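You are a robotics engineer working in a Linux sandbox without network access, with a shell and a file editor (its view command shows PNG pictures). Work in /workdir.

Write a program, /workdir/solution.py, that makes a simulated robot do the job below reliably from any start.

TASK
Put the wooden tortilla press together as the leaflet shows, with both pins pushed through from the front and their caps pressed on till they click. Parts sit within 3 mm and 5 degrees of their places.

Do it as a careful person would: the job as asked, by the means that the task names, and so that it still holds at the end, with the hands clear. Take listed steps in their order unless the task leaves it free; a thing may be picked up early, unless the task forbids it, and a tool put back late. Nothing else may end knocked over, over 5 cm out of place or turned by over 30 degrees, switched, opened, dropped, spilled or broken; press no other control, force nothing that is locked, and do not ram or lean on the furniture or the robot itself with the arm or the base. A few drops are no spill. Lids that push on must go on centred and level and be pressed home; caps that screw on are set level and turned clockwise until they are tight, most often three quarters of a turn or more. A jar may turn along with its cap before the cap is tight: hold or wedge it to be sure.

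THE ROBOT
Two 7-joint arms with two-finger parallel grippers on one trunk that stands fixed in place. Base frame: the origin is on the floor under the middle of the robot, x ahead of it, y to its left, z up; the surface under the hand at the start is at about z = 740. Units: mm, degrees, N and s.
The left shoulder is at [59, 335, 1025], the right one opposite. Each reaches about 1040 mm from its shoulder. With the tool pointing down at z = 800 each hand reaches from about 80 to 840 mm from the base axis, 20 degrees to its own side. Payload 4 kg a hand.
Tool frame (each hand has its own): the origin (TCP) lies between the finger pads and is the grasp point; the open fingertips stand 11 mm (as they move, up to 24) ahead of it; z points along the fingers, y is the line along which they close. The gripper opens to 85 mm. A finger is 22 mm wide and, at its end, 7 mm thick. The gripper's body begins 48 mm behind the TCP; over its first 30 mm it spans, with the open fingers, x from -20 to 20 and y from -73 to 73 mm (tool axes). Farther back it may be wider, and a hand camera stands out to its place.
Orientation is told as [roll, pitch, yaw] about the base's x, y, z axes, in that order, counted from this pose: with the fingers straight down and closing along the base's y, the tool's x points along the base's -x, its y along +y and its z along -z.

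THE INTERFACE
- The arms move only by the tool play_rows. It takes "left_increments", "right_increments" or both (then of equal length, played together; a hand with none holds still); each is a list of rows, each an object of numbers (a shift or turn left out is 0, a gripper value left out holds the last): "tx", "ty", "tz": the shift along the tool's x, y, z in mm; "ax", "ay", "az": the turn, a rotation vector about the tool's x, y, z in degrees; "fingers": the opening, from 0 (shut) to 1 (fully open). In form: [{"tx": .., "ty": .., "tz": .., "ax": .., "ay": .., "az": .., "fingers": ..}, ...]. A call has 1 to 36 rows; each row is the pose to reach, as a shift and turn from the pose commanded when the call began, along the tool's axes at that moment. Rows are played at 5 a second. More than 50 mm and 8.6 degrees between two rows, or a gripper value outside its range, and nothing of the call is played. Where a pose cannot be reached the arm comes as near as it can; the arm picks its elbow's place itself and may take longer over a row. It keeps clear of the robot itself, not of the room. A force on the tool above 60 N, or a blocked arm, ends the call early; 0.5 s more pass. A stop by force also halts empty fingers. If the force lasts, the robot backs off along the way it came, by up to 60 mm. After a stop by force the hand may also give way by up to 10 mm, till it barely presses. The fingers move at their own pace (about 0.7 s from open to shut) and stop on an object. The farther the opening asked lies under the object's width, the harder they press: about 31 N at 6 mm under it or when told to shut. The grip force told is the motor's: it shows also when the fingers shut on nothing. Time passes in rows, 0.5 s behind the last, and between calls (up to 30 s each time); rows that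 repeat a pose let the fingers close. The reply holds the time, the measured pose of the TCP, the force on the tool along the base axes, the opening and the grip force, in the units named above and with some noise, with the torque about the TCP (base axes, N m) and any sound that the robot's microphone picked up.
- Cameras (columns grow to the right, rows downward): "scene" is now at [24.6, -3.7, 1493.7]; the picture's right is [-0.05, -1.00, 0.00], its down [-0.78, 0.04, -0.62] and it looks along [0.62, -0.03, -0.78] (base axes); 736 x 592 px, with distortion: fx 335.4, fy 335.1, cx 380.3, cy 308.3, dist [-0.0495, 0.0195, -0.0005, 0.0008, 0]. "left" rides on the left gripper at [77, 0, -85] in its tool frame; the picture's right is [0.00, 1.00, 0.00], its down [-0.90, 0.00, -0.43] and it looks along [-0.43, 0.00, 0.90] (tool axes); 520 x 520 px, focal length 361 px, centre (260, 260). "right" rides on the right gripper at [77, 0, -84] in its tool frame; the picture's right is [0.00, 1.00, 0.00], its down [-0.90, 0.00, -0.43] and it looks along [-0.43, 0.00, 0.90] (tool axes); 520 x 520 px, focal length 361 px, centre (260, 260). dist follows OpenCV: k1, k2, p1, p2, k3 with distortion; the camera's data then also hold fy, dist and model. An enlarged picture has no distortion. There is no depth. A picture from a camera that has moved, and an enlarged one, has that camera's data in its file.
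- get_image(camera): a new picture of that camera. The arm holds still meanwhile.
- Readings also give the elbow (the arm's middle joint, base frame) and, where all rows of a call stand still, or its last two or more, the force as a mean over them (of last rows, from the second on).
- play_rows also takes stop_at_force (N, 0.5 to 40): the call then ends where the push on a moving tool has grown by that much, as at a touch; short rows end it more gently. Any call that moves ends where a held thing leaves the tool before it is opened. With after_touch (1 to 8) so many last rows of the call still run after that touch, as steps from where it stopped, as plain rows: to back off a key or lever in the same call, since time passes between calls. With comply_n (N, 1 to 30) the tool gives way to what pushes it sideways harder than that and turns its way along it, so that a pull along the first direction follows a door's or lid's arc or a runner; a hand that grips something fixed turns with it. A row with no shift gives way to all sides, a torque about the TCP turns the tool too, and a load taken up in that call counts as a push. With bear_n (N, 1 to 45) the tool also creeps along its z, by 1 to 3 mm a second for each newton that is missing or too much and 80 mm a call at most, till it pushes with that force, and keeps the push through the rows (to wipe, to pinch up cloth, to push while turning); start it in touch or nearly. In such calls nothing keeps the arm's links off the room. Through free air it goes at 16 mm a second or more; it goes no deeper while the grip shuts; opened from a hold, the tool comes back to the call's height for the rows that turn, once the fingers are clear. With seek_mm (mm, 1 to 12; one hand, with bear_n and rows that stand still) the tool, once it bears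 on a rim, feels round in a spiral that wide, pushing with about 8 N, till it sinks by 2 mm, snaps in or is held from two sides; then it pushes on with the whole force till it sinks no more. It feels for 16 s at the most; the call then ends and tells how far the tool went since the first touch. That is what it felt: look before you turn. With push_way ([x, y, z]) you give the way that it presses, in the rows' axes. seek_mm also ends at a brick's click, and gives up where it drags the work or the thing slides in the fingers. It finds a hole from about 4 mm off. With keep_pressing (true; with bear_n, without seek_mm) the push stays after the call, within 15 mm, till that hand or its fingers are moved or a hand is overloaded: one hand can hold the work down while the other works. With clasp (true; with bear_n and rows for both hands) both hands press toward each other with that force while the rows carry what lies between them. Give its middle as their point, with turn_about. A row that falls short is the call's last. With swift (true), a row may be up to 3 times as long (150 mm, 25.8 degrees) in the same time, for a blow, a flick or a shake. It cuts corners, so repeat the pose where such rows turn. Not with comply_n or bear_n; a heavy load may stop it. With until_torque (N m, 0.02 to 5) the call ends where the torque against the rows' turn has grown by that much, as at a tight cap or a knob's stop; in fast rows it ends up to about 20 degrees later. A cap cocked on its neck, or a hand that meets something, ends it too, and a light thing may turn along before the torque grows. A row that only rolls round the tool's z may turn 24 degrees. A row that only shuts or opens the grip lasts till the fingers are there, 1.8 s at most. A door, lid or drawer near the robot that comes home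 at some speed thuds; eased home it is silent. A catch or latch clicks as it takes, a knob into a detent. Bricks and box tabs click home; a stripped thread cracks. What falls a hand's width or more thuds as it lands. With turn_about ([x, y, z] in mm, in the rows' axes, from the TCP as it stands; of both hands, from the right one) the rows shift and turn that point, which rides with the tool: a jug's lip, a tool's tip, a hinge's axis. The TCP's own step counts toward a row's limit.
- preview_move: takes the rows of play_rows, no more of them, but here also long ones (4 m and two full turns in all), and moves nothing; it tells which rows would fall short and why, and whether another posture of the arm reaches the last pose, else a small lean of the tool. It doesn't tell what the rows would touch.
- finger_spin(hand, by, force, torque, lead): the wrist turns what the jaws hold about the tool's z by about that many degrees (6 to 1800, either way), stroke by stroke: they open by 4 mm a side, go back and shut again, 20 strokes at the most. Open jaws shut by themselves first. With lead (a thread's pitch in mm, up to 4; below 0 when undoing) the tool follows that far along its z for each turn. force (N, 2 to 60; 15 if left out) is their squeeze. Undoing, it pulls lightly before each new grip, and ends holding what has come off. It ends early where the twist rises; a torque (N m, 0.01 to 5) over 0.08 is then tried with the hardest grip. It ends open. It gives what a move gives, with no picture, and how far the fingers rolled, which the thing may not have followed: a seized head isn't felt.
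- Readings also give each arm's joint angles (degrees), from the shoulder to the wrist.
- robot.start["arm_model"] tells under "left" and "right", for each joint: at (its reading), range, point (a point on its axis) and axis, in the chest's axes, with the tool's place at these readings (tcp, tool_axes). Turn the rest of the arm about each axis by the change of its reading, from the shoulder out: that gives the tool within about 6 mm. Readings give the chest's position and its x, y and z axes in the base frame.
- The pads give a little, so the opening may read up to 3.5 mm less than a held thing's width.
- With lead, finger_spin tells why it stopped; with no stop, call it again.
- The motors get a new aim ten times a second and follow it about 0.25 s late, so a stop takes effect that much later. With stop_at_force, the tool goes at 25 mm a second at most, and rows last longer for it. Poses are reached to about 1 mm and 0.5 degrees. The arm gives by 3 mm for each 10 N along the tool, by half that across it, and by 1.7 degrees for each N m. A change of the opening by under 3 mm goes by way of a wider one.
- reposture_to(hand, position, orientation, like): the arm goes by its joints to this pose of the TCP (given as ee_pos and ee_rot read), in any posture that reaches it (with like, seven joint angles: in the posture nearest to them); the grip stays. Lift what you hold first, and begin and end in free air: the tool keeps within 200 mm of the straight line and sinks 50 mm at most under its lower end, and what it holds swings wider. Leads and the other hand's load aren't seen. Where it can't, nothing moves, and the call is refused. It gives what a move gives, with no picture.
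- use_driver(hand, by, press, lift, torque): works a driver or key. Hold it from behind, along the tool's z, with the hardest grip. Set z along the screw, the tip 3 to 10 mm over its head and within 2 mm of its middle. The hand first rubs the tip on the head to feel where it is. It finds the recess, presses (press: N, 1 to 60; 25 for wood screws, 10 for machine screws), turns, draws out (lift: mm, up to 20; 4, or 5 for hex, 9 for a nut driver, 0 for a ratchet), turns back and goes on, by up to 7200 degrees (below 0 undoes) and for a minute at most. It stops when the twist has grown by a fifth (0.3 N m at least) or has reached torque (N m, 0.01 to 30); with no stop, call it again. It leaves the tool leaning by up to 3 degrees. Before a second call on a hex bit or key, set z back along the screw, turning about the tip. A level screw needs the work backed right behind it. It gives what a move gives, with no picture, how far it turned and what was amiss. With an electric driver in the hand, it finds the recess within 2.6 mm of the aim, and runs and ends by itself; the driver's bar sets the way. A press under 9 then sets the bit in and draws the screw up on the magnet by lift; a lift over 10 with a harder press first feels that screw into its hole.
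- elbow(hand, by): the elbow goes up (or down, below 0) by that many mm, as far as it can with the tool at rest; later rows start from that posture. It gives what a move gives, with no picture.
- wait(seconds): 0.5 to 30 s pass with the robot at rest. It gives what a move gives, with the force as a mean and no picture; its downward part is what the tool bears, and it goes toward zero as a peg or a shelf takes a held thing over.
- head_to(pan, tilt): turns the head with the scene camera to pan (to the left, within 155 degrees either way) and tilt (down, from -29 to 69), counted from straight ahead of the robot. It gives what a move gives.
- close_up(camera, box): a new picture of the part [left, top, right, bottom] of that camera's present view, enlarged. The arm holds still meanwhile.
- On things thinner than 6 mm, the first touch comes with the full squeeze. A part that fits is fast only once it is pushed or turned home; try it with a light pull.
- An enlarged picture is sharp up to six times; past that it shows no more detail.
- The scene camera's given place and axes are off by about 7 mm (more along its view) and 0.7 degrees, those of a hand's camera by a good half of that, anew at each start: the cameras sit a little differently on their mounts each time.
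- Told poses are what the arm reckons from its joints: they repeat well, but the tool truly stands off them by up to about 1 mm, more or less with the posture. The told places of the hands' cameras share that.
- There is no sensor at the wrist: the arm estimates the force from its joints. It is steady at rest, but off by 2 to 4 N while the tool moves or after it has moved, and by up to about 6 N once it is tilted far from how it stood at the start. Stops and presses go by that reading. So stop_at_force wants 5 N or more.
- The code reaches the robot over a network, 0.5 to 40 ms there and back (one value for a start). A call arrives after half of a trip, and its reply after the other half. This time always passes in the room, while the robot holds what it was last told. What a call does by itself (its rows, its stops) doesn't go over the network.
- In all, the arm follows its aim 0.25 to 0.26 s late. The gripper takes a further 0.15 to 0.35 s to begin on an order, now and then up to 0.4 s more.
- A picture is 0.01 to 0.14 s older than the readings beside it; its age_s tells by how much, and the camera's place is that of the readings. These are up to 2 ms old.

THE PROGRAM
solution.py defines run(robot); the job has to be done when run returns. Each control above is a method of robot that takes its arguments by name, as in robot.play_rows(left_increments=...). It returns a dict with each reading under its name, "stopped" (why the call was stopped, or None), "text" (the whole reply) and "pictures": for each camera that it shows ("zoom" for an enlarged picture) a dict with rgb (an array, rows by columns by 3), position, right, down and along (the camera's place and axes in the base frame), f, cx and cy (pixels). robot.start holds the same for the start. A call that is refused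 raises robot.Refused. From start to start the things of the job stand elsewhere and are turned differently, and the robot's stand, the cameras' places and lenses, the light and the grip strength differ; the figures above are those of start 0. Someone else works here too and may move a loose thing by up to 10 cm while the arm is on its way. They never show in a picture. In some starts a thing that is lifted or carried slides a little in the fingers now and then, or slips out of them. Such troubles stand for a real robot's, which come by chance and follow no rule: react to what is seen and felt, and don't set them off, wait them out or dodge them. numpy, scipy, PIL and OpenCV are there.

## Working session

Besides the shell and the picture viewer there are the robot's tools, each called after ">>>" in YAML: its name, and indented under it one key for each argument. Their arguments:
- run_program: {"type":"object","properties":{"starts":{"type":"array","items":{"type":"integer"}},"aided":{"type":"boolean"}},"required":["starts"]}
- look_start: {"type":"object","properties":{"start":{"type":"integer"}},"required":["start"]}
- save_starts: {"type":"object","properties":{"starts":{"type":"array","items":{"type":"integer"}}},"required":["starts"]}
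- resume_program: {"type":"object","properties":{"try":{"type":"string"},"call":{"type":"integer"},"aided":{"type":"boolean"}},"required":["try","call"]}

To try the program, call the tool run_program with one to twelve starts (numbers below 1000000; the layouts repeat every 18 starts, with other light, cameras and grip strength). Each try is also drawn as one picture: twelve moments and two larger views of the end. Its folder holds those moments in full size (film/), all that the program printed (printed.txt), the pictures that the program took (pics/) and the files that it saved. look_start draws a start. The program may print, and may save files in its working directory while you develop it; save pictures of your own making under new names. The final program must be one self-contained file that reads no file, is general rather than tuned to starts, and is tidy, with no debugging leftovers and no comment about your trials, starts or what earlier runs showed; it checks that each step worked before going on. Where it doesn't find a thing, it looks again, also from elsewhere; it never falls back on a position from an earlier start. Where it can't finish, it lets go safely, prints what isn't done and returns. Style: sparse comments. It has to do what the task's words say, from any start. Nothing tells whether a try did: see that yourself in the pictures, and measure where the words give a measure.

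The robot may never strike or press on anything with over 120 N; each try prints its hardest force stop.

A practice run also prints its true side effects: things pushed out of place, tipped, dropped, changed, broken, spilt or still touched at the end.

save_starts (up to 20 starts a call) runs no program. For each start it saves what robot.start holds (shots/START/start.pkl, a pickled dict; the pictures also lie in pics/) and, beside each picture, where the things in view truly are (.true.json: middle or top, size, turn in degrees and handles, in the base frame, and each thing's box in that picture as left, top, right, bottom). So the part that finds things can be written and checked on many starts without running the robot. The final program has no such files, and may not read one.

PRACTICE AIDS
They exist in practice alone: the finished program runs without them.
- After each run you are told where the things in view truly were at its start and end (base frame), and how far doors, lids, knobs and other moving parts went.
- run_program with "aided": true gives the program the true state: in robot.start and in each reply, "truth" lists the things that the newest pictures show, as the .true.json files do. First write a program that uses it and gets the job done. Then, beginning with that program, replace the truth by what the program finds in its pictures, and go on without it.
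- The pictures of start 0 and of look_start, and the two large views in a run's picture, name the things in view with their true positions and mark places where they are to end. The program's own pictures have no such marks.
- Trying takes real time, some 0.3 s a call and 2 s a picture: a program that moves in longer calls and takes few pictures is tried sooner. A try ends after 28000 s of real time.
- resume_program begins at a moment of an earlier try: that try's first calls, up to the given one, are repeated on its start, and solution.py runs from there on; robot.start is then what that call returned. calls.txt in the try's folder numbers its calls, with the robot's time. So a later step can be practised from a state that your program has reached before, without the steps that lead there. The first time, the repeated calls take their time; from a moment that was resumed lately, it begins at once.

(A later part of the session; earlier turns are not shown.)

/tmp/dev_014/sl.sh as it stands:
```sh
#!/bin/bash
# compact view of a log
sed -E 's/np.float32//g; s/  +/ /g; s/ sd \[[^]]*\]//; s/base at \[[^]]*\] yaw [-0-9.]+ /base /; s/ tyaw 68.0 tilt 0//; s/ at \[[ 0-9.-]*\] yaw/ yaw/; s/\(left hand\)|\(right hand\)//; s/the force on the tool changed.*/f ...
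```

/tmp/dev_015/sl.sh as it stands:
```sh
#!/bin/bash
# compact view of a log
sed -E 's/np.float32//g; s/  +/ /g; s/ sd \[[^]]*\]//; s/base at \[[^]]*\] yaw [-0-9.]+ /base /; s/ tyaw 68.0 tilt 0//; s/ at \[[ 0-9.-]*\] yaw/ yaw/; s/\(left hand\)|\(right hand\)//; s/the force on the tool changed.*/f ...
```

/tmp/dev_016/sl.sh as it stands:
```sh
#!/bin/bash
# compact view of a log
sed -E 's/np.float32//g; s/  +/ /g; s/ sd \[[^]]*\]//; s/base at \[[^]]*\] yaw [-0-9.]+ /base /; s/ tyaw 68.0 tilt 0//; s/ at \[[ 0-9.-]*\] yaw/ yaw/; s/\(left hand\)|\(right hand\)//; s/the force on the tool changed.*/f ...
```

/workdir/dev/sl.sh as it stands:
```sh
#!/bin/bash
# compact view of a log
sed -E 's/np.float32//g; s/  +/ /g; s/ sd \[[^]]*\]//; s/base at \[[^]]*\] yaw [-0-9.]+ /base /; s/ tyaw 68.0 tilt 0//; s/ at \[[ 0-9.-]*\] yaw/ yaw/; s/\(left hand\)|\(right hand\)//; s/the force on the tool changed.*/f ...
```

>>> run_program:
  starts: [108,109,110,111,112,113,114,115,116,117,118,119]
  aided: true

```text
start 108: the program ran to its end; ended at 680 s after 342 calls; force stops 0; side effects: none; picture: runs/016_start108/film.png
truly, at the start (base frame, mm): wooden press base middle [550.0, 79.0, 755.0], turned 68.0 degrees; short hinge block middle [437.0, 422.0, 765.0], turned 44.0 degrees; tall lever post middle [514.0, 294.0, 792.0], turned 92.0 degrees; short hinge block middle [670.0, 359.0, 765.0], turned -4.0 degrees; tall lever post middle [729.0, 344.0, 792.0], turned 138.0 degrees; wooden press lid middle [700.0, -411.0, 766.0], turned 55.0 degrees; wooden press lever middle [773.0, 54.0, 753.0], turned 85.0 degrees; wooden hinge pin middle [454.0, -211.0, 761.0], turned -85.0 degrees; wooden hinge pin middle [459.0, -266.0, 761.0], turned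 -85.0 degrees; pin cap middle [464.0, -326.0, 761.0], turned -85.0 degrees; pin cap middle [469.0, -381.0, 761.0], turned -85.0 degrees; pin rest middle [461.0, -296.0, 750.0], turned -85.0 degrees
truly, at the end (base frame, mm): wooden press base middle [550.0, 79.0, 755.0], turned 68.0 degrees; short hinge block middle [621.0, 174.0, 773.0], turned -112.0 degrees; tall lever post middle [537.0, -39.0, 800.0], turned 68.0 degrees; short hinge block middle [565.0, 197.0, 773.0], turned -112.0 degrees; tall lever post middle [482.0, -16.0, 800.0], turned 68.0 degrees; wooden press lid middle [556.0, 93.0, 796.0], turned -112.0 degrees; wooden press lever middle [558.0, 93.0, 836.0], turned -111.0 degrees; wooden hinge pin middle [589.0, 187.0, 782.0], turned -112.0 degrees; wooden hinge pin middle [507.0, -27.0, 836.0], turned -112.0 degrees; pin cap middle [640.0, 167.0, 782.0], turned -112.0 degrees; pin cap middle [558.0, -47.0, 836.0], turned -112.0 degrees
Setback with the back lever post: the lever post slipped out of the fingers.
The press is assembled.

start 109: the program ran to its end; ended at 682 s after 336 calls; force stops 0; side effects: none; picture: runs/016_start109/film.png
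truly, at the start (base frame, mm): wooden press base middle [607.0, -6.0, 755.0], turned 67.0 degrees; short hinge block middle [660.0, 255.0, 765.0], turned 77.0 degrees; tall lever post middle [467.0, 206.0, 792.0], turned -89.0 degrees; short hinge block middle [413.0, 9.0, 765.0], turned 116.0 degrees; tall lever post middle [557.0, 286.0, 792.0], turned -88.0 degrees; wooden press lid middle [734.0, -413.0, 766.0], turned 121.0 degrees; wooden press lever middle [442.0, 392.0, 753.0], turned -86.0 degrees; wooden hinge pin middle [501.0, -262.0, 761.0], turned -102.0 degrees; wooden hinge pin middle [489.0, -315.0, 761.0], turned -102.0 degrees; pin cap middle [476.0, -374.0, 761.0], turned -102.0 degrees; pin cap middle [465.0, -428.0, 761.0], turned -102.0 degrees; pin rest middle [483.0, -345.0, 750.0], turned -102.0 degrees
truly, at the end (base frame, mm): wooden press base middle [605.0, -6.0, 755.0], turned 68.0 degrees; short hinge block middle [675.0, 88.0, 773.0], turned 68.0 degrees; tall lever post middle [534.0, -101.0, 800.0], turned -112.0 degrees; short hinge block middle [620.0, 111.0, 773.0], turned 68.0 degrees; tall lever post middle [590.0, -124.0, 800.0], turned -112.0 degrees; wooden press lid middle [610.0, 7.0, 796.0], turned -112.0 degrees; wooden press lever middle [611.0, 7.0, 836.0], turned -112.0 degrees; wooden hinge pin middle [644.0, 101.0, 782.0], turned -112.0 degrees; wooden hinge pin middle [558.0, -111.0, 835.0], turned -112.0 degrees; pin cap middle [609.0, -131.0, 836.0], turned 68.0 degrees
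Setback with the lever cap: the cap slipped out of the fingers.
The press is assembled.

start 110: the program ran to its end; ended at 685 s after 332 calls; force stops 0; side effects: none; picture: runs/016_start110/film.png
truly, at the start (base frame, mm): wooden press base middle [471.0, 90.0, 755.0], turned 85.0 degrees; short hinge block middle [365.0, 589.0, 765.0], turned 165.0 degrees; tall lever post middle [655.0, 199.0, 792.0], turned 3.0 degrees; short hinge block middle [440.0, 374.0, 765.0], turned -116.0 degrees; tall lever post middle [676.0, 453.0, 792.0], turned 177.0 degrees; wooden press lid middle [698.0, -214.0, 766.0], turned -2.0 degrees; wooden press lever middle [605.0, 411.0, 753.0], turned 86.0 degrees; wooden hinge pin middle [475.0, -161.0, 761.0], turned -84.0 degrees; wooden hinge pin middle [481.0, -216.0, 761.0], turned -84.0 degrees; pin cap middle [487.0, -276.0, 761.0], turned -84.0 degrees; pin cap middle [493.0, -331.0, 761.0], turned -84.0 degrees; pin rest middle [484.0, -246.0, 750.0], turned -84.0 degrees
truly, at the end (base frame, mm): wooden press base middle [471.0, 90.0, 755.0], turned 85.0 degrees; short hinge block middle [510.0, 201.0, 773.0], turned 85.0 degrees; tall lever post middle [431.0, -21.0, 800.0], turned -95.0 degrees; short hinge block middle [451.0, 206.0, 773.0], turned -95.0 degrees; tall lever post middle [491.0, -27.0, 800.0], turned 85.0 degrees; wooden press lid middle [472.0, 104.0, 796.0], turned -95.0 degrees; wooden press lever middle [473.0, 104.0, 836.0], turned -95.0 degrees; wooden hinge pin middle [477.0, 204.0, 782.0], turned -95.0 degrees; wooden hinge pin middle [457.0, -24.0, 836.0], turned -95.0 degrees; pin cap middle [532.0, 199.0, 782.0], turned -95.0 degrees; pin cap middle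 [511.0, -29.0, 836.0], turned -95.0 degrees
Setback with the lever: the lever slipped out of the fingers.
The press is assembled.

start 111: the program ran to its end; ended at 403 s after 169 calls; force stops 0; side effects: none; picture: runs/016_start111/film.png
truly, at the start (base frame, mm): wooden press base middle [450.0, -22.0, 755.0], turned -81.0 degrees; short hinge block middle [396.0, 311.0, 765.0], turned 158.0 degrees; tall lever post middle [682.0, 255.0, 792.0], turned -176.0 degrees; short hinge block middle [646.0, 369.0, 765.0], turned -97.0 degrees; tall lever post middle [371.0, 380.0, 792.0], turned -177.0 degrees; wooden press lid middle [622.0, -393.0, 766.0], turned -173.0 degrees; wooden press lever middle [419.0, 228.0, 753.0], turned 174.0 degrees; wooden hinge pin middle [352.0, -268.0, 761.0], turned -76.0 degrees; wooden hinge pin middle [365.0, -321.0, 761.0], turned -76.0 degrees; pin cap middle [379.0, -380.0, 761.0], turned -76.0 degrees; pin cap middle [392.0, -433.0, 761.0], turned -76.0 degrees; leaflet middle [756.0, -65.0, 873.0], turned -89.0 degrees; pin rest middle [372.0, -350.0, 750.0], turned -76.0 degrees
truly, at the end (base frame, mm): wooden press base middle [450.0, -22.0, 755.0], turned -81.0 degrees; short hinge block middle [450.0, 175.0, 749.0], turned 144.0 degrees; tall lever post middle [682.0, 255.0, 792.0], turned -176.0 degrees; short hinge block middle [462.0, 95.0, 773.0], turned 99.0 degrees; tall lever post middle [371.0, 380.0, 792.0], turned -177.0 degrees; wooden press lid middle [622.0, -393.0, 766.0], turned -173.0 degrees; wooden press lever middle [440.0, 225.0, 753.0], turned 164.0 degrees; wooden hinge pin middle [352.0, -268.0, 761.0], turned -76.0 degrees; wooden hinge pin middle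 [365.0, -321.0, 761.0], turned -76.0 degrees; pin cap middle [379.0, -380.0, 761.0], turned -76.0 degrees; pin cap middle [392.0, -433.0, 761.0], turned -76.0 degrees
Setback with the front hinge block: the hinge block slipped out of the fingers.
Setback with the front hinge block: the lever slipped out of the fingers.
Setback with the front hinge block: there was no way to bring the front hinge block to its seat.
Setback with the front hinge block: there was no way to bring the front hinge block to its seat.
Setback with the front hinge block: there was no way to bring the front hinge block to its seat.
Setback with the front hinge block: there was no way to bring the front hinge block to its seat.
Setback with the front hinge block: there was no way to bring the front hinge block to its seat.
Setback with the front hinge block: there was no way to bring the front hinge block to its seat.
Setback with the front hinge block: the fingers met something on their way down.
Not done: front hinge block, back lever post, front lever post, lid, hinge pin, hinge cap, lever, lever pin, lever cap.

start 112: the program ran to its end; ended at 828 s after 394 calls; force stops 0; side effects: none; picture: runs/016_start112/film.png
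truly, at the start (base frame, mm): wooden press base middle [641.0, -45.0, 755.0], turned -159.0 degrees; short hinge block middle [386.0, 381.0, 765.0], turned -75.0 degrees; tall lever post middle [570.0, 247.0, 792.0], turned 100.0 degrees; short hinge block middle [486.0, 395.0, 765.0], turned -50.0 degrees; tall lever post middle [524.0, 299.0, 792.0], turned -166.0 degrees; wooden press lid middle [711.0, -406.0, 766.0], turned -114.0 degrees; wooden press lever middle [709.0, 453.0, 753.0], turned -180.0 degrees; wooden hinge pin middle [471.0, -248.0, 761.0], turned -89.0 degrees; wooden hinge pin middle [472.0, -303.0, 761.0], turned -89.0 degrees; pin cap middle [473.0, -363.0, 761.0], turned -89.0 degrees; pin cap middle [474.0, -418.0, 761.0], turned -89.0 degrees; pin rest middle [473.0, -333.0, 750.0], turned -89.0 degrees
truly, at the end (base frame, mm): wooden press base middle [641.0, -45.0, 755.0], turned -159.0 degrees; short hinge block middle [759.0, -33.0, 773.0], turned 21.0 degrees; tall lever post middle [524.0, -58.0, 800.0], turned 21.0 degrees; short hinge block middle [737.0, 24.0, 773.0], turned 21.0 degrees; tall lever post middle [545.0, -113.0, 800.0], turned -159.0 degrees; wooden press lid middle [654.0, -40.0, 796.0], turned -159.0 degrees; wooden press lever middle [656.0, -41.0, 836.0], turned -159.0 degrees; wooden hinge pin middle [746.0, -1.0, 782.0], turned -159.0 degrees; wooden hinge pin middle [533.0, -82.0, 835.0], turned -159.0 degrees; pin cap middle [766.0, -52.0, 782.0], turned -159.0 degrees; pin cap middle [553.0, -133.0, 835.0], turned -159.0 degrees
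Setback with the front hinge block: the hinge block slipped out of the fingers.
Setback with the front lever post: the lever post slipped out of the fingers.
Setback with the lid: the lid slipped out of the fingers.
Setback with the hinge pin: the pin slipped out of the fingers.
The press is assembled.

start 113: the program ran to its end; ended at 894 s after 399 calls; force stops 0; side effects: none; picture: runs/016_start113/film.png
truly, at the start (base frame, mm): wooden press base middle [614.0, -87.0, 755.0], turned 4.0 degrees; short hinge block middle [436.0, -83.0, 765.0], turned 98.0 degrees; tall lever post middle [598.0, 419.0, 792.0], turned -171.0 degrees; short hinge block middle [532.0, 388.0, 765.0], turned 146.0 degrees; tall lever post middle [796.0, 255.0, 792.0], turned 62.0 degrees; wooden press lid middle [742.0, -442.0, 766.0], turned -16.0 degrees; wooden press lever middle [582.0, 114.0, 753.0], turned -27.0 degrees; wooden hinge pin middle [503.0, -316.0, 761.0], turned -83.0 degrees; wooden hinge pin middle [510.0, -371.0, 761.0], turned -83.0 degrees; pin cap middle [517.0, -431.0, 761.0], turned -83.0 degrees; pin cap middle [524.0, -486.0, 761.0], turned -83.0 degrees; pin rest middle [514.0, -401.0, 750.0], turned -83.0 degrees
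truly, at the end (base frame, mm): wooden press base middle [612.0, -84.0, 755.0], turned 4.0 degrees; short hinge block middle [728.0, -106.0, 773.0], turned 4.0 degrees; tall lever post middle [500.0, -122.0, 800.0], turned 4.0 degrees; short hinge block middle [723.0, -47.0, 773.0], turned -176.0 degrees; tall lever post middle [496.0, -62.0, 800.0], turned -176.0 degrees; wooden press lid middle [626.0, -83.0, 796.0], turned -176.0 degrees; wooden press lever middle [626.0, -84.0, 836.0], turned -176.0 degrees; wooden hinge pin middle [517.0, -351.0, 758.0], turned 102.0 degrees; wooden hinge pin middle [725.0, -73.0, 782.0], turned -176.0 degrees; pin cap middle [729.0, -127.0, 782.0], turned -176.0 degrees; pin cap middle [525.0, -483.0, 761.0], turned -80.0 degrees
Setback with the back hinge block: the hinge block slipped out of the fingers.
Setback with the front lever post: the lever post slipped out of the fingers.
Setback with the lid: the lid slipped out of the fingers.
Setback with the hinge pin: the pin slipped out of the fingers.
Setback with the hinge pin: the fingers met something on their way down.
Setback with the lever pin: there was no way to bring the lever pin to its seat.
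Setback with the lever pin: there was no way to bring the lever pin to its seat.
Setback with the lever pin: there was no way to bring the lever pin to its seat.
Setback with the lever pin: there was no way to bring the lever pin to its seat.
Setback with the lever pin: there was no way to bring the lever pin to its seat.
Setback with the lever pin: there was no way to bring the lever pin to its seat.
Setback with the lever pin: there was no way to bring the lever pin to its seat.
Setback with the lever pin: there was no way to bring the lever pin to its seat.
Setback with the lever pin: there was no way to bring the lever pin to its seat.
Not done: lever pin, lever cap.

start 114: the program ran to its end; ended at 409 s after 172 calls; force stops 0; side effects: none; picture: runs/016_start114/film.png
truly, at the start (base frame, mm): wooden press base middle [628.0, 54.0, 755.0], turned 29.0 degrees; short hinge block middle [477.0, 253.0, 765.0], turned -107.0 degrees; tall lever post middle [627.0, 462.0, 792.0], turned -66.0 degrees; short hinge block middle [503.0, 341.0, 765.0], turned -118.0 degrees; tall lever post middle [763.0, 416.0, 792.0], turned -64.0 degrees; wooden press lid middle [738.0, -281.0, 766.0], turned -63.0 degrees; wooden press lever middle [739.0, 282.0, 753.0], turned -171.0 degrees; wooden hinge pin middle [491.0, -197.0, 761.0], turned -89.0 degrees; wooden hinge pin middle [493.0, -252.0, 761.0], turned -89.0 degrees; pin cap middle [494.0, -312.0, 761.0], turned -89.0 degrees; pin cap middle [495.0, -367.0, 761.0], turned -89.0 degrees; pin rest middle [493.0, -282.0, 750.0], turned -89.0 degrees
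truly, at the end (base frame, mm): wooden press base middle [625.0, 53.0, 755.0], turned 29.0 degrees; short hinge block middle [710.0, 135.0, 773.0], turned 29.0 degrees; tall lever post middle [540.0, -29.0, 800.0], turned 29.0 degrees; short hinge block middle [740.0, 83.0, 773.0], turned 29.0 degrees; tall lever post middle [639.0, 186.0, 765.0], turned 90.0 degrees; wooden press lid middle [738.0, -281.0, 766.0], turned -63.0 degrees; wooden press lever middle [739.0, 282.0, 753.0], turned -171.0 degrees; wooden hinge pin middle [491.0, -197.0, 761.0], turned -89.0 degrees; wooden hinge pin middle [493.0, -252.0, 761.0], turned -89.0 degrees; pin cap middle [494.0, -312.0, 761.0], turned -89.0 degrees; pin cap middle [495.0, -367.0, 761.0], turned -89.0 degrees
Setback with the front lever post: the lever post slipped out of the fingers.
Setback with the front lever post: there was no way to bring the front lever post to its seat.
Setback with the front lever post: there was no way to bring the front lever post to its seat.
Setback with the front lever post: there was no way to bring the front lever post to its seat.
Setback with the front lever post: there was no way to bring the front lever post to its seat.
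Setback with the front lever post: there was no way to bring the front lever post to its seat.
Setback with the front lever post: there was no way to bring the front lever post to its seat.
Setback with the front lever post: there was no way to bring the front lever post to its seat.
Setback with the front lever post: there was no way to bring the front lever post to its seat.
Not done: front lever post, lid, hinge pin, hinge cap, lever, lever pin, lever cap.

start 115: the program ran to its end; ended at 680 s after 322 calls; force stops 0; side effects: none; picture: runs/016_start115/film.png
truly, at the start (base frame, mm): wooden press base middle [498.0, -84.0, 755.0], turned -90.0 degrees; short hinge block middle [581.0, 406.0, 765.0], turned 77.0 degrees; tall lever post middle [494.0, 119.0, 792.0], turned -69.0 degrees; short hinge block middle [434.0, 206.0, 765.0], turned -173.0 degrees; tall lever post middle [357.0, 82.0, 792.0], turned 78.0 degrees; wooden press lid middle [621.0, -384.0, 766.0], turned 97.0 degrees; wooden press lever middle [278.0, 121.0, 753.0], turned 89.0 degrees; wooden hinge pin middle [398.0, -323.0, 761.0], turned -108.0 degrees; wooden hinge pin middle [381.0, -375.0, 761.0], turned -108.0 degrees; pin cap middle [362.0, -432.0, 761.0], turned -108.0 degrees; pin cap middle [345.0, -485.0, 761.0], turned -108.0 degrees; leaflet middle [741.0, 31.0, 873.0], turned -90.0 degrees; pin rest middle [372.0, -403.0, 750.0], turned -108.0 degrees
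truly, at the end (base frame, mm): wooden press base middle [498.0, -84.0, 755.0], turned -90.0 degrees; short hinge block middle [528.0, 30.0, 773.0], turned 90.0 degrees; tall lever post middle [468.0, -198.0, 800.0], turned -90.0 degrees; short hinge block middle [468.0, 30.0, 773.0], turned 90.0 degrees; tall lever post middle [527.0, -198.0, 800.0], turned 90.0 degrees; wooden press lid middle [497.0, -70.0, 796.0], turned -90.0 degrees; wooden press lever middle [498.0, -69.0, 836.0], turned -90.0 degrees; wooden hinge pin middle [494.0, 30.0, 782.0], turned -91.0 degrees; wooden hinge pin middle [494.0, -198.0, 835.0], turned -90.0 degrees; pin cap middle [549.0, 30.0, 782.0], turned -91.0 degrees; pin cap middle [549.0, -198.0, 835.0], turned -90.0 degrees
The press is assembled.

start 116: the program ran to its end; ended at 434 s after 205 calls; force stops 0; side effects: press post0 on the floor; picture: runs/016_start116/film.png
truly, at the start (base frame, mm): wooden press base middle [720.0, -21.0, 755.0], turned 89.0 degrees; short hinge block middle [835.0, 338.0, 765.0], turned 170.0 degrees; tall lever post middle [438.0, 346.0, 792.0], turned 30.0 degrees; short hinge block middle [590.0, 101.0, 765.0], turned 141.0 degrees; tall lever post middle [699.0, 457.0, 792.0], turned -75.0 degrees; wooden press lid middle [733.0, -350.0, 766.0], turned -38.0 degrees; wooden press lever middle [566.0, 260.0, 753.0], turned 4.0 degrees; wooden hinge pin middle [494.0, -270.0, 761.0], turned -93.0 degrees; wooden hinge pin middle [491.0, -325.0, 761.0], turned -93.0 degrees; pin cap middle [489.0, -385.0, 761.0], turned -93.0 degrees; pin cap middle [486.0, -440.0, 761.0], turned -93.0 degrees; pin rest middle [490.0, -355.0, 750.0], turned -93.0 degrees
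truly, at the end (base frame, mm): wooden press base middle [720.0, -21.0, 755.0], turned 89.0 degrees; short hinge block middle [692.0, 94.0, 773.0], turned 89.0 degrees; short hinge block middle [751.0, 93.0, 773.0], turned 89.0 degrees; tall lever post middle [748.0, -136.0, 800.0], turned -90.0 degrees; wooden press lid middle [733.0, -350.0, 766.0], turned -38.0 degrees; wooden press lever middle [566.0, 260.0, 753.0], turned 4.0 degrees; wooden hinge pin middle [494.0, -270.0, 761.0], turned -93.0 degrees; wooden hinge pin middle [491.0, -325.0, 761.0], turned -93.0 degrees; pin cap middle [489.0, -385.0, 761.0], turned -93.0 degrees; pin cap middle [486.0, -440.0, 761.0], turned -93.0 degrees
Setback with the back lever post: the lever post slipped out of the fingers.
Setback with the back lever post: a lever post was not found.
Setback with the back lever post: there was no way to bring the back lever post to its seat.
Setback with the front lever post: there was no way to bring the front lever post to its seat.
Setback with the front lever post: there was no way to bring the front lever post to its seat.
Setback with the front lever post: there was no way to bring the front lever post to its seat.
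Setback with the front lever post: there was no way to bring the front lever post to its seat.
Setback with the front lever post: there was no way to bring the front lever post to its seat.
Setback with the front lever post: there was no way to bring the front lever post to its seat.
Setback with the front lever post: there was no way to bring the front lever post to its seat.
Setback with the front lever post: there was no way to bring the front lever post to its seat.
Setback with the front lever post: there was no way to bring the front lever post to its seat.
Not done: front lever post, lid, hinge pin, hinge cap, lever, lever pin, lever cap.

start 117: the program ran to its end; ended at 1033 s after 477 calls; force stops 0; side effects: none; picture: runs/016_start117/film.png
truly, at the start (base frame, mm): wooden press base middle [741.0, -104.0, 755.0], turned -102.0 degrees; short hinge block middle [614.0, 195.0, 765.0], turned 137.0 degrees; tall lever post middle [673.0, 263.0, 792.0], turned -162.0 degrees; short hinge block middle [836.0, 392.0, 765.0], turned -135.0 degrees; tall lever post middle [530.0, 258.0, 792.0], turned -148.0 degrees; wooden press lid middle [765.0, -417.0, 766.0], turned -20.0 degrees; wooden press lever middle [658.0, 115.0, 753.0], turned -5.0 degrees; wooden hinge pin middle [555.0, -275.0, 761.0], turned -90.0 degrees; wooden hinge pin middle [555.0, -330.0, 761.0], turned -90.0 degrees; pin cap middle [555.0, -391.0, 761.0], turned -90.0 degrees; pin cap middle [555.0, -446.0, 761.0], turned -90.0 degrees; pin rest middle [555.0, -360.0, 750.0], turned -90.0 degrees
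truly, at the end (base frame, mm): wooden press base middle [740.0, -105.0, 755.0], turned -101.0 degrees; short hinge block middle [791.0, 1.0, 773.0], turned 79.0 degrees; tall lever post middle [747.0, -223.0, 800.0], turned -101.0 degrees; short hinge block middle [733.0, 13.0, 773.0], turned -101.0 degrees; tall lever post middle [688.0, -211.0, 800.0], turned -101.0 degrees; wooden press lid middle [743.0, -91.0, 796.0], turned -101.0 degrees; wooden press lever middle [744.0, -90.0, 836.0], turned -101.0 degrees; wooden hinge pin middle [758.0, 8.0, 782.0], turned 79.0 degrees; wooden hinge pin middle [713.0, -216.0, 835.0], turned -101.0 degrees; pin cap middle [767.0, -227.0, 836.0], turned -101.0 degrees
Setback with the back hinge block: the hinge block slipped out of the fingers.
Setback with the front hinge block: the hinge block slipped out of the fingers.
Setback with the back lever post: the lever post slipped out of the fingers.
Setback with the back lever post: there was no way to bring the back lever post to its seat.
Setback with the hinge pin: the pin slipped out of the fingers.
The press is assembled.

start 118: the program ran to its end; ended at 809 s after 378 calls; force stops 0; side effects: none; picture: runs/016_start118/film.png
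truly, at the start (base frame, mm): wooden press base middle [426.0, 69.0, 755.0], turned -180.0 degrees; short hinge block middle [588.0, 324.0, 765.0], turned -27.0 degrees; tall lever post middle [525.0, 217.0, 792.0], turned 52.0 degrees; short hinge block middle [525.0, 271.0, 765.0], turned 178.0 degrees; tall lever post middle [470.0, 413.0, 792.0], turned -73.0 degrees; wooden press lid middle [561.0, -218.0, 766.0], turned 83.0 degrees; wooden press lever middle [361.0, 347.0, 753.0], turned -76.0 degrees; wooden hinge pin middle [360.0, -170.0, 761.0], turned -93.0 degrees; wooden hinge pin middle [358.0, -225.0, 761.0], turned -93.0 degrees; pin cap middle [355.0, -285.0, 761.0], turned -93.0 degrees; pin cap middle [352.0, -340.0, 761.0], turned -93.0 degrees; pin rest middle [356.0, -255.0, 750.0], turned -93.0 degrees; leaflet middle [836.0, -4.0, 873.0], turned -95.0 degrees
truly, at the end (base frame, mm): wooden press base middle [427.0, 69.0, 755.0], turned -180.0 degrees; short hinge block middle [542.0, 40.0, 773.0], turned -180.0 degrees; tall lever post middle [312.0, 99.0, 800.0], turned -180.0 degrees; short hinge block middle [541.0, 100.0, 773.0], turned 0.0 degrees; tall lever post middle [313.0, 38.0, 800.0], turned -180.0 degrees; wooden press lid middle [442.0, 70.0, 796.0], turned -179.0 degrees; wooden press lever middle [443.0, 69.0, 836.0], turned 180.0 degrees; wooden hinge pin middle [542.0, 74.0, 782.0], turned -180.0 degrees; wooden hinge pin middle [313.0, 74.0, 836.0], turned -180.0 degrees; pin cap middle [542.0, 19.0, 782.0], turned -180.0 degrees; pin cap middle [313.0, 19.0, 835.0], turned -180.0 degrees
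Setback with the front hinge block: the hinge block slipped out of the fingers.
Setback with the back lever post: the lever post slipped out of the fingers.
Setback with the lid: the lid slipped out of the fingers.
The press is assembled.

start 119: the program ran to its end; ended at 1030 s after 382 calls; force stops 0; side effects: none; picture: runs/016_start119/film.png
truly, at the start (base frame, mm): wooden press base middle [649.0, -64.0, 755.0], turned 106.0 degrees; short hinge block middle [544.0, 266.0, 765.0], turned 17.0 degrees; tall lever post middle [753.0, 264.0, 792.0], turned 146.0 degrees; short hinge block middle [761.0, 380.0, 765.0], turned 59.0 degrees; tall lever post middle [607.0, 254.0, 792.0], turned -4.0 degrees; wooden press lid middle [806.0, -417.0, 766.0], turned 98.0 degrees; wooden press lever middle [640.0, 174.0, 753.0], turned 166.0 degrees; wooden hinge pin middle [548.0, -284.0, 761.0], turned -75.0 degrees; wooden hinge pin middle [562.0, -337.0, 761.0], turned -75.0 degrees; pin cap middle [578.0, -396.0, 761.0], turned -75.0 degrees; pin cap middle [592.0, -449.0, 761.0], turned -75.0 degrees; pin rest middle [570.0, -366.0, 750.0], turned -75.0 degrees
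truly, at the end (base frame, mm): wooden press base middle [647.0, -65.0, 755.0], turned 104.0 degrees; short hinge block middle [589.0, 38.0, 773.0], turned -76.0 degrees; tall lever post middle [704.0, -169.0, 800.0], turned -75.0 degrees; short hinge block middle [648.0, 53.0, 773.0], turned -75.0 degrees; tall lever post middle [647.0, -184.0, 800.0], turned -75.0 degrees; wooden press lid middle [788.0, -146.0, 790.0], turned 43.0 degrees; wooden press lever middle [640.0, 174.0, 753.0], turned 166.0 degrees; wooden hinge pin middle [548.0, -284.0, 761.0], turned -75.0 degrees; wooden hinge pin middle [562.0, -337.0, 761.0], turned -75.0 degrees; pin cap middle [578.0, -396.0, 761.0], turned -75.0 degrees; pin cap middle [592.0, -449.0, 761.0], turned -75.0 degrees
Setback with the back lever post: the lever post slipped out of the fingers.
Setback with the lid: the lid slipped out of the fingers.
Setback with the lid: a lid was not found.
Setback with the lid: a lid was not found.
Setback with the lid: a lid was not found.
Setback with the lid: a lid was not found.
Setback with the lid: a lid was not found.
Setback with the lid: a lid was not found.
Setback with the lid: a lid was not found.
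Setback with the lid: a lid was not found.
Not done: lid, hinge pin, hinge cap, lever, lever pin, lever cap.
```

```bash
cd /workdir/runs; for s in 111 113 114 116 119; do echo "=== $s"; grep -E "INJECT drop|TROUBLE|DRAG|PLAN|seek|DRAW" 016_start$s/log.txt | /workdir/dev/sl.sh | awk '/INJECT drop/{f=1} f' | cut -c1-130 | tail -n 60 | awk '{k=$0; sub(/^\[[^]]*\]/,"",k); if(!(k in s)){s[k]=1; print}}' | tail -16; done; grep -h -A3 "feel" 016_start1*/log.txt | grep -E "feel|go" | cut -c1-250 | head -20
```

```text
=== 111
[114 t271] seek hinge block [0.24, 0.2, 0.15, 0.12, 0.12] None
[116 t277] seek hinge block [0.64, 0.64, 0.54, 0.53, 0.47, 0.43, 0.42, 0.41, 0.41, 0.39, 0.39, 0.39, 0.43, 0.41] 0.96
[119 t284] seek hinge block [0.2, 0.15, 0.11] None
[121 t290] seek hinge block [0.64, 0.63, 0.54, 0.53, 0.47, 0.44, 0.42, 0.41, 0.41, 0.4, 0.4, 0.38, 0.42, 0.45] 0.96
[124 t298] seek hinge block [0.25, 0.2, 0.15, 0.13, 0.14, 0.11] 0.98
[127 t306] seek hinge block [0.53, 0.52, 0.51, 0.5, 0.49, 0.48, 0.46, 0.45, 0.44, 0.43, 0.42, 0.42, 0.41, 0.41] 0.99
[127 t306] DRAG hinge block None
[127 t306] TROUBLE there was no way to bring the front hinge block to its seat
[133 t320] seek hinge block [0.53, 0.53, 0.52, 0.5, 0.49, 0.48, 0.46, 0.45, 0.43, 0.43, 0.42, 0.41, 0.31, 0.43] 0.99
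[139 t334] seek hinge block [0.52, 0.52, 0.5, 0.49, 0.48, 0.46, 0.46, 0.44, 0.44, 0.43, 0.42, 0.42, 0.32, 0.43] 0.97
[145 t348] seek hinge block [0.51, 0.51, 0.49, 0.48, 0.47, 0.46, 0.45, 0.44, 0.43, 0.43, 0.41, 0.41, 0.35, 0.44] 0.96
[151 t361] seek hinge block [0.52, 0.52, 0.5, 0.49, 0.48, 0.46, 0.46, 0.44, 0.43, 0.42, 0.42, 0.41, 0.31, 0.43] 0.98
[157 t374] seek hinge block [0.53, 0.53, 0.51, 0.5, 0.49, 0.47, 0.45, 0.45, 0.43, 0.43, 0.42, 0.41, 0.26, 0.36] 0.9
[160 t381] PLAN front hinge block left 6.27 tilts 45.0 45.0 grip [0 17.45 3.45] [0 0.71 -0.71] via
[163 t390] seek hinge block [0.47, 0.41, 0.39, 0.36, 0.35, 0.34, 0.33, 0.31, 0.3, 0.29, 0.29, 0.28, 0.32] 1.0
[165 t397] TROUBLE the fingers met something on their way down
=== 113
[336 t745] seek pin [0.26] None
[338 t750] seek pin [0.33] None
[341 t750] seek pin [0.33, 0.32] None
[343 t760] seek pin [0.46] None
[345 t764] seek pin [0.14] 0.96
[347 t768] seek pin [0.24, 0.16] 0.93
[347 t768] DRAG pin None
[347 t768] TROUBLE there was no way to bring the lever pin to its seat
[353 t782] seek pin [0.23, 0.18] 0.96
[359 t798] seek pin [0.28, 0.2] 0.96
[365 t813] seek pin [0.36, 0.13] 0.94
[371 t828] seek pin [0.23, 0.15] 0.96
[377 t842] seek pin [0.35, 0.16] 0.97
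[383 t858] seek pin [0.29, 0.13] 0.93
[389 t872] seek pin [0.28, 0.19] 0.97
[395 t888] seek pin [0.3, 0.23] 0.89
=== 114
[117 t294] INJECT drop lever post [664.6 214.12 927.55]
[119 t297] TROUBLE the lever post slipped out of the fingers
[123 t302] seek lever post [0.77, 0.75, 0.56, 0.56, 0.53, 0.51, 0.48, 0.45, 0.44, 0.4, 0.37] 0.99
[126 t310] seek lever post [0.45, 0.44] 1.0
[126 t310] DRAG lever post None
[126 t310] TROUBLE there was no way to bring the front lever post to its seat
[132 t324] seek lever post [0.46, 0.44] 0.98
[144 t349] seek lever post [0.36, 0.44] 1.0
[150 t362] seek lever post [0.43, 0.44] 0.96
[156 t375] seek lever post [0.46, 0.44] 0.79
[168 t401] seek lever post [0.45, 0.45] 1.0
=== 116
[122 t251] seek lever post [0.25, 0.25, 0.23, 0.23, 0.22, 0.22, 0.19, 0.19, 0.16, 0.16, 0.16, 0.15] 0.62
[124 t267] TROUBLE there was no way to bring the back lever post to its seat
[127 t271] seek lever post [0.13, 0.12, 0.23] 0.52
[127 t271] PLAN back lever post left 3.35 tilts 30.0 29.98 grip [0 6.09 0.54] [0 0.87 -0.5 ] 
[152 t326] TROUBLE there was no way to bring the front lever post to its seat
[155 t330] seek lever post [0.11, 0.11, 0.23, 0.43, 0.1] 0.94
[158 t337] seek lever post [0.45, 0.48] 0.96
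[158 t337] DRAG lever post None
[164 t350] seek lever post [0.31, 0.43] 0.95
[170 t363] seek lever post [0.12, 0.45] 0.98
[176 t376] seek lever post [0.33, 0.47] 0.98
[182 t389] seek lever post [0.42, 0.47] 0.95
[188 t402] seek lever post [0.25, 0.46] None
[192 t409] seek lever post [0.39] 0.94
[195 t416] seek lever post [0.28, 0.47] 0.98
[201 t427] seek lever post [0.33, 0.47] 1.0
=== 119
[292 t775] seek lid [0.36, 0.34, 0.33, 0.3, 0.3, 0.29, 0.28, 0.27, 0.26, 0.24, 0.24, 0.23, 0.27] None
[297 t784] seek lid [0.47, 0.39, 0.37, 0.36, 0.34, 0.34, 0.34, 0.32, 0.31, 0.3, 0.26, 0.26, 0.2] None
[300 t784] seek lid [0.48, 0.39, 0.37, 0.37, 0.35, 0.34, 0.31, 0.31, 0.28, 0.27, 0.27, 0.27, 0.21] None
[303 t804] seek lid [0.45, 0.44, 0.35, 0.34, 0.31, 0.29, 0.28, 0.28, 0.28, 0.26, 0.26, 0.26, 0.43] None
[305 t817] seek lid [0.18, 0.15, 0.15, 0.14, 0.11, 0.11, 0.11, 0.1, 0.16] None
[316 t847] seek lid [0.11, 0.34] None
[320 t858] seek lid [0.36, 0.33, 0.33, 0.31, 0.3, 0.29, 0.27, 0.27, 0.26, 0.24, 0.23, 0.23, 0.27] None
[325 t866] seek lid [0.47, 0.39, 0.37, 0.36, 0.35, 0.34, 0.34, 0.32, 0.31, 0.3, 0.26, 0.26, 0.2] None
[328 t866] seek lid [0.48, 0.39, 0.37, 0.37, 0.34, 0.32, 0.31, 0.31, 0.27, 0.27, 0.26, 0.25, 0.2] None
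[331 t886] seek lid [0.45, 0.44, 0.35, 0.35, 0.31, 0.29, 0.29, 0.28, 0.28, 0.26, 0.26, 0.26, 0.44] None
[333 t898] seek lid [0.17, 0.15, 0.14, 0.14, 0.11, 0.11, 0.11, 0.17] None
[348 t940] seek lid [0.37, 0.35, 0.34, 0.3, 0.29, 0.28, 0.28, 0.28, 0.26, 0.24, 0.24, 0.24, 0.27] None
[356 t949] seek lid [0.48, 0.39, 0.37, 0.37, 0.34, 0.32, 0.31, 0.31, 0.28, 0.27, 0.27, 0.27, 0.2] None
[359 t969] seek lid [0.45, 0.44, 0.35, 0.34, 0.31, 0.29, 0.29, 0.28, 0.28, 0.26, 0.26, 0.25, 0.41] None
[372 t1011] seek lid [0.11, 0.45] None
[376 t1021] seek lid [0.37, 0.35, 0.34, 0.32, 0.31, 0.28, 0.28, 0.28, 0.26, 0.26, 0.24, 0.24, 0.28] None
[125 t239]    feel time: 239.0 | left_ee_pos: [481.6, -13.6, 840.4] | left_ee_rot: [-0.4, -14.5, -111.6] | left_ft_force: [0.0, 1.3, 1.1] | left_mean force: [-1.84, 2.28, 6.99] | left_wrist_torque: [-0.03, -0.05, 0.0] | left_width: 18.0 | left_finger
[50 t119]    feel time: 119.4 | left_ee_pos: [677.8, 88.6, 796.9] | left_ee_rot: [0.1, -0.1, 67.3] | left_ft_force: [-1.0, 1.0, 0.8] | left_mean force: [-1.95, 1.37, 5.49] | left_wrist_torque: [-0.21, -0.01, 0.0] | left_width: 18.0 | left_finger_forc
[72 t159]    feel time: 159.4 | left_ee_pos: [619.9, 111.1, 796.7] | left_ee_rot: [0.3, 0.1, 67.1] | left_ft_force: [-0.1, 1.4, 1.5] | left_mean force: [-0.65, 1.93, 6.19] | left_wrist_torque: [-0.1, 0.13, -0.02] | left_width: 18.0 | left_finger_forc
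[48 t125]    feel time: 124.8 | left_ee_pos: [510.7, 200.3, 797.1] | left_ee_rot: [0.2, -0.3, 84.9] | left_ft_force: [0.3, -1.6, 1.0] | left_mean force: [-1.09, 0.26, 8.41] | left_wrist_torque: [0.39, 0.25, -0.05] | left_width: 17.9 | left_finger_for
[92 t195]    feel time: 194.9 | left_ee_pos: [491.3, -23.1, 840.2] | left_ee_rot: [0.3, 14.8, 84.9] | left_ft_force: [-1.3, -3.0, 1.8] | left_mean force: [-2.07, -1.08, 6.26] | left_wrist_torque: [0.46, 0.0, 0.11] | left_width: 17.9 | left_finger_for
[50 t114]    feel time: 114.2 | left_ee_pos: [462.0, 95.1, 797.8] | left_ee_rot: [0.0, 0.1, 98.5] | left_ft_force: [0.3, 1.0, 0.8] | left_mean force: [-0.68, 1.51, 6.78] | left_wrist_torque: [0.09, 0.1, 0.03] | left_width: 18.1 | left_finger_force: 3
[148 t336]    feel time: 335.7 | left_ee_pos: [524.8, -57.5, 841.1] | left_ee_rot: [0.0, 0.1, -159.0] | left_ft_force: [1.6, 2.0, 2.8] | left_mean force: [-0.09, 1.66, 7.51] | left_wrist_torque: [-0.3, 0.38, 0.0] | left_width: 18.0 | left_finger_forc
[109 t274]    feel time: 274.1 | left_ee_pos: [718.5, -46.9, 800.1] | left_ee_rot: [0.1, 15.1, -176.0] | left_ft_force: [0.0, 1.1, -0.7] | left_mean force: [-0.41, 1.12, 5.54] | left_wrist_torque: [-0.1, 0.1, -0.01] | left_width: 17.9 | left_finger_f
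[170 t383]    feel time: 383.2 | left_ee_pos: [147.1, 661.9, 1079.8] | left_ee_rot: [-0.2, 0.0, -128.9] | left_ft_force: [-0.4, -0.3, -0.5] | left_mean force: [-1.16, -0.07, -0.99] | left_wrist_torque: [-0.04, 0.08, 0.05] | left_width: 0.0 | left_fin
[73 t205]    feel time: 205.2 | left_ee_pos: [711.6, 134.7, 799.6] | left_ee_rot: [0.8, 1.3, -150.6] | left_ft_force: [-3.4, -4.0, 8.2] | left_mean force: [-0.46, 0.55, 6.38] | left_wrist_torque: [-0.22, 0.12, -0.05] | left_width: 18.0 | left_finger_
[74 t206]    go [-0.31 -0.37 -2.  ] at [-0.   -0.14  1.58] F [ 5.44  1.33 12.  ] False
[73 t178]    feel time: 178.5 | left_ee_pos: [467.6, 29.7, 796.9] | left_ee_rot: [-0.5, -0.3, 89.6] | left_ft_force: [2.0, 0.5, 7.0] | left_mean force: [0.05, -0.75, 7.72] | left_wrist_torque: [0.1, -0.08, 0.07] | left_width: 18.0 | left_finger_force
[99 t234]    feel time: 234.0 | left_ee_pos: [147.0, 662.0, 1080.0] | left_ee_rot: [-0.2, -0.3, -130.4] | left_ft_force: [1.3, 0.0, 0.8] | left_mean force: [0.18, -0.22, 0.36] | left_wrist_torque: [-0.09, 0.18, 0.1] | left_width: 26.5 | left_finger_f
[156 t393]    feel time: 392.7 | left_ee_pos: [148.0, 662.0, 1079.7] | left_ee_rot: [-0.2, -0.1, -176.5] | left_ft_force: [-0.1, 1.5, -0.1] | left_mean force: [0.05, 1.76, -0.12] | left_wrist_torque: [-0.26, 0.32, 0.21] | left_width: 38.4 | left_fing
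[123 t265]    feel time: 265.2 | left_ee_pos: [311.6, 62.6, 827.3] | left_ee_rot: [2.0, -76.1, -91.3] | left_ft_force: [1.9, -2.8, 2.2] | left_mean force: [1.96, -1.99, 7.37] | left_wrist_torque: [0.1, -0.24, -0.43] | left_width: 29.7 | left_finger_f
[52 t145]    feel time: 144.6 | left_ee_pos: [646.8, 60.7, 800.8] | left_ee_rot: [-0.1, -14.0, -74.1] | left_ft_force: [-4.1, 1.2, 1.5] | left_mean force: [-4.73, 3.08, 6.81] | left_wrist_torque: [0.01, -0.36, 0.11] | left_width: 17.9 | left_finger_f
[74 t200]    feel time: 200.4 | left_ee_pos: [590.5, 36.9, 804.7] | left_ee_rot: [-0.1, -0.9, 105.5] | left_ft_force: [-2.7, -0.7, 7.6] | left_mean force: [-2.32, 1.17, 6.8] | left_wrist_torque: [-0.06, -0.51, -0.06] | left_width: 17.9 | left_finger_
```

```bash
cd /workdir/runs; ls 016_start111/film; python3 - <<'E'
import cv2,glob,numpy as np
z=[]
for s in (111,113,114,119):
    f=sorted(glob.glob(f'/workdir/runs/016_start{s}/pics/*_left.png')+glob.glob(f'/workdir/runs/016_start{s}/pics/*_right.png')+glob.glob(f'/workdir/runs/016_start{s}/pics/*_zoom.png'))
    print([x.split('/')[-1] for x in f[-8:]])
E
```

```text
00_0s.png
01_19s.png
02_42s.png
03_85s.png
04_114s.png
05_140s.png
06_176s.png
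07_209s.png
08_258s.png
09_327s.png
10_381s.png
11_403s.png
['149_zoom.png', '152_zoom.png', '158_zoom.png', '164_zoom.png', '170_zoom.png', '176_zoom.png', '182_zoom.png', '188_zoom.png']
['390_right.png', '396_right.png', '402_right.png', '408_right.png', '414_right.png', '420_right.png', '426_right.png', '432_right.png']
['150_zoom.png', '156_zoom.png', '162_zoom.png', '168_zoom.png', '174_zoom.png', '180_zoom.png', '186_zoom.png', '192_zoom.png']
['403_right.png', '405_right.png', '407_right.png', '409_right.png', '414_left.png', '417_right.png', '421_left.png', '423_left.png']
```

```bash
cd /workdir/runs; python3 - <<'E'
import cv2,glob,numpy as np
fs=['016_start111/pics/188_zoom.png','016_start113/pics/432_right.png','016_start114/pics/192_zoom.png','016_start119/pics/403_right.png','016_start119/pics/405_right.png']+sorted(glob.glob('016_start116/pics/*_zoom.png'))[-1:]
z=[cv2.resize(cv2.imread(f),(500,500),interpolation=cv2.INTER_AREA) for f in fs]
cv2.imwrite('/tmp/a.png',np.vstack([np.hstack(z[:3]),np.hstack(z[3:])]))
E
grep -E "INJECT drop|TROUBLE|PLAN|  !" 016_start116/log.txt | cut -c1-150 | sed -n 1,16p;  grep -E "INJECT drop|TROUBLE|PLAN|  !" 016_start111/log.txt | cut -c1-150 | tail -22 | uniq -f2
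```

```text
[33 t62] PLAN back hinge block left 1.16 tilts 15.0 14.97 grip [ 4.71  0.   17.59] [-0.97  0.    0.26] 
[55 t115] PLAN front hinge block left 1.01 tilts 15.0 15.05 grip [-4.71  0.   17.59] [0.97 0.   0.26] 
[76 t150] PLAN back lever post left 3.19 tilts 30.01 29.98 grip [-0.   -6.09  0.54] [ 0.   -0.87 -0.5 ] 
[85 t166] INJECT drop lever post [466.05 316.82 934.76]
[86 t167]    ! play_rows None ['heard: thud, thud']
[87 t169] TROUBLE the lever post slipped out of the fingers
[116 t247] TROUBLE a lever post was not found
[124 t267] TROUBLE there was no way to bring the back lever post to its seat
[127 t271] PLAN back lever post left 3.35 tilts 30.0 29.98 grip [-0.    6.09  0.54] [-0.    0.87 -0.5 ] 
[152 t326] TROUBLE there was no way to bring the front lever post to its seat
[158 t337] TROUBLE there was no way to bring the front lever post to its seat
[164 t350] TROUBLE there was no way to bring the front lever post to its seat
[170 t363] TROUBLE there was no way to bring the front lever post to its seat
[176 t376] TROUBLE there was no way to bring the front lever post to its seat
[182 t389] TROUBLE there was no way to bring the front lever post to its seat
[188 t402] TROUBLE there was no way to bring the front lever post to its seat
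[55 t119] PLAN front hinge block left 0.58 tilts 0.0 0.02 grip [-0.    0.   14.71] [-1.  0. -0.] 
[63 t133] INJECT drop hinge block [398.94 300.98 907.59]
[64 t134]    ! play_rows None ['heard: thud']
[65 t136] TROUBLE the hinge block slipped out of the fingers
[81 t186] INJECT drop lever [435.75 217.06 896.74]
[82 t188]    ! play_rows None ['heard: thud']
[83 t190] TROUBLE the lever slipped out of the fingers
[85 t193] PLAN front hinge block left 10.45 tilts 0.01 0.0 grip [ -0.    17.17 -14.  ] [0. 0. 1.] via
[99 t237] PLAN front hinge block left 6.26 tilts 44.9 45.0 grip [-0.   17.45  3.45] [ 0.   -0.71  0.71] via
[127 t306] TROUBLE there was no way to bring the front hinge block to its seat
[160 t381] PLAN front hinge block left 6.27 tilts 45.0 45.0 grip [-0.   17.45  3.45] [-0.    0.71 -0.71] via
[165 t397]    ! play_rows stopped in row 12 (left hand): the force on the tool changed by as much as was asked; the commanded pose now lies on the row
[165 t397] TROUBLE the fingers met something on their way down
```

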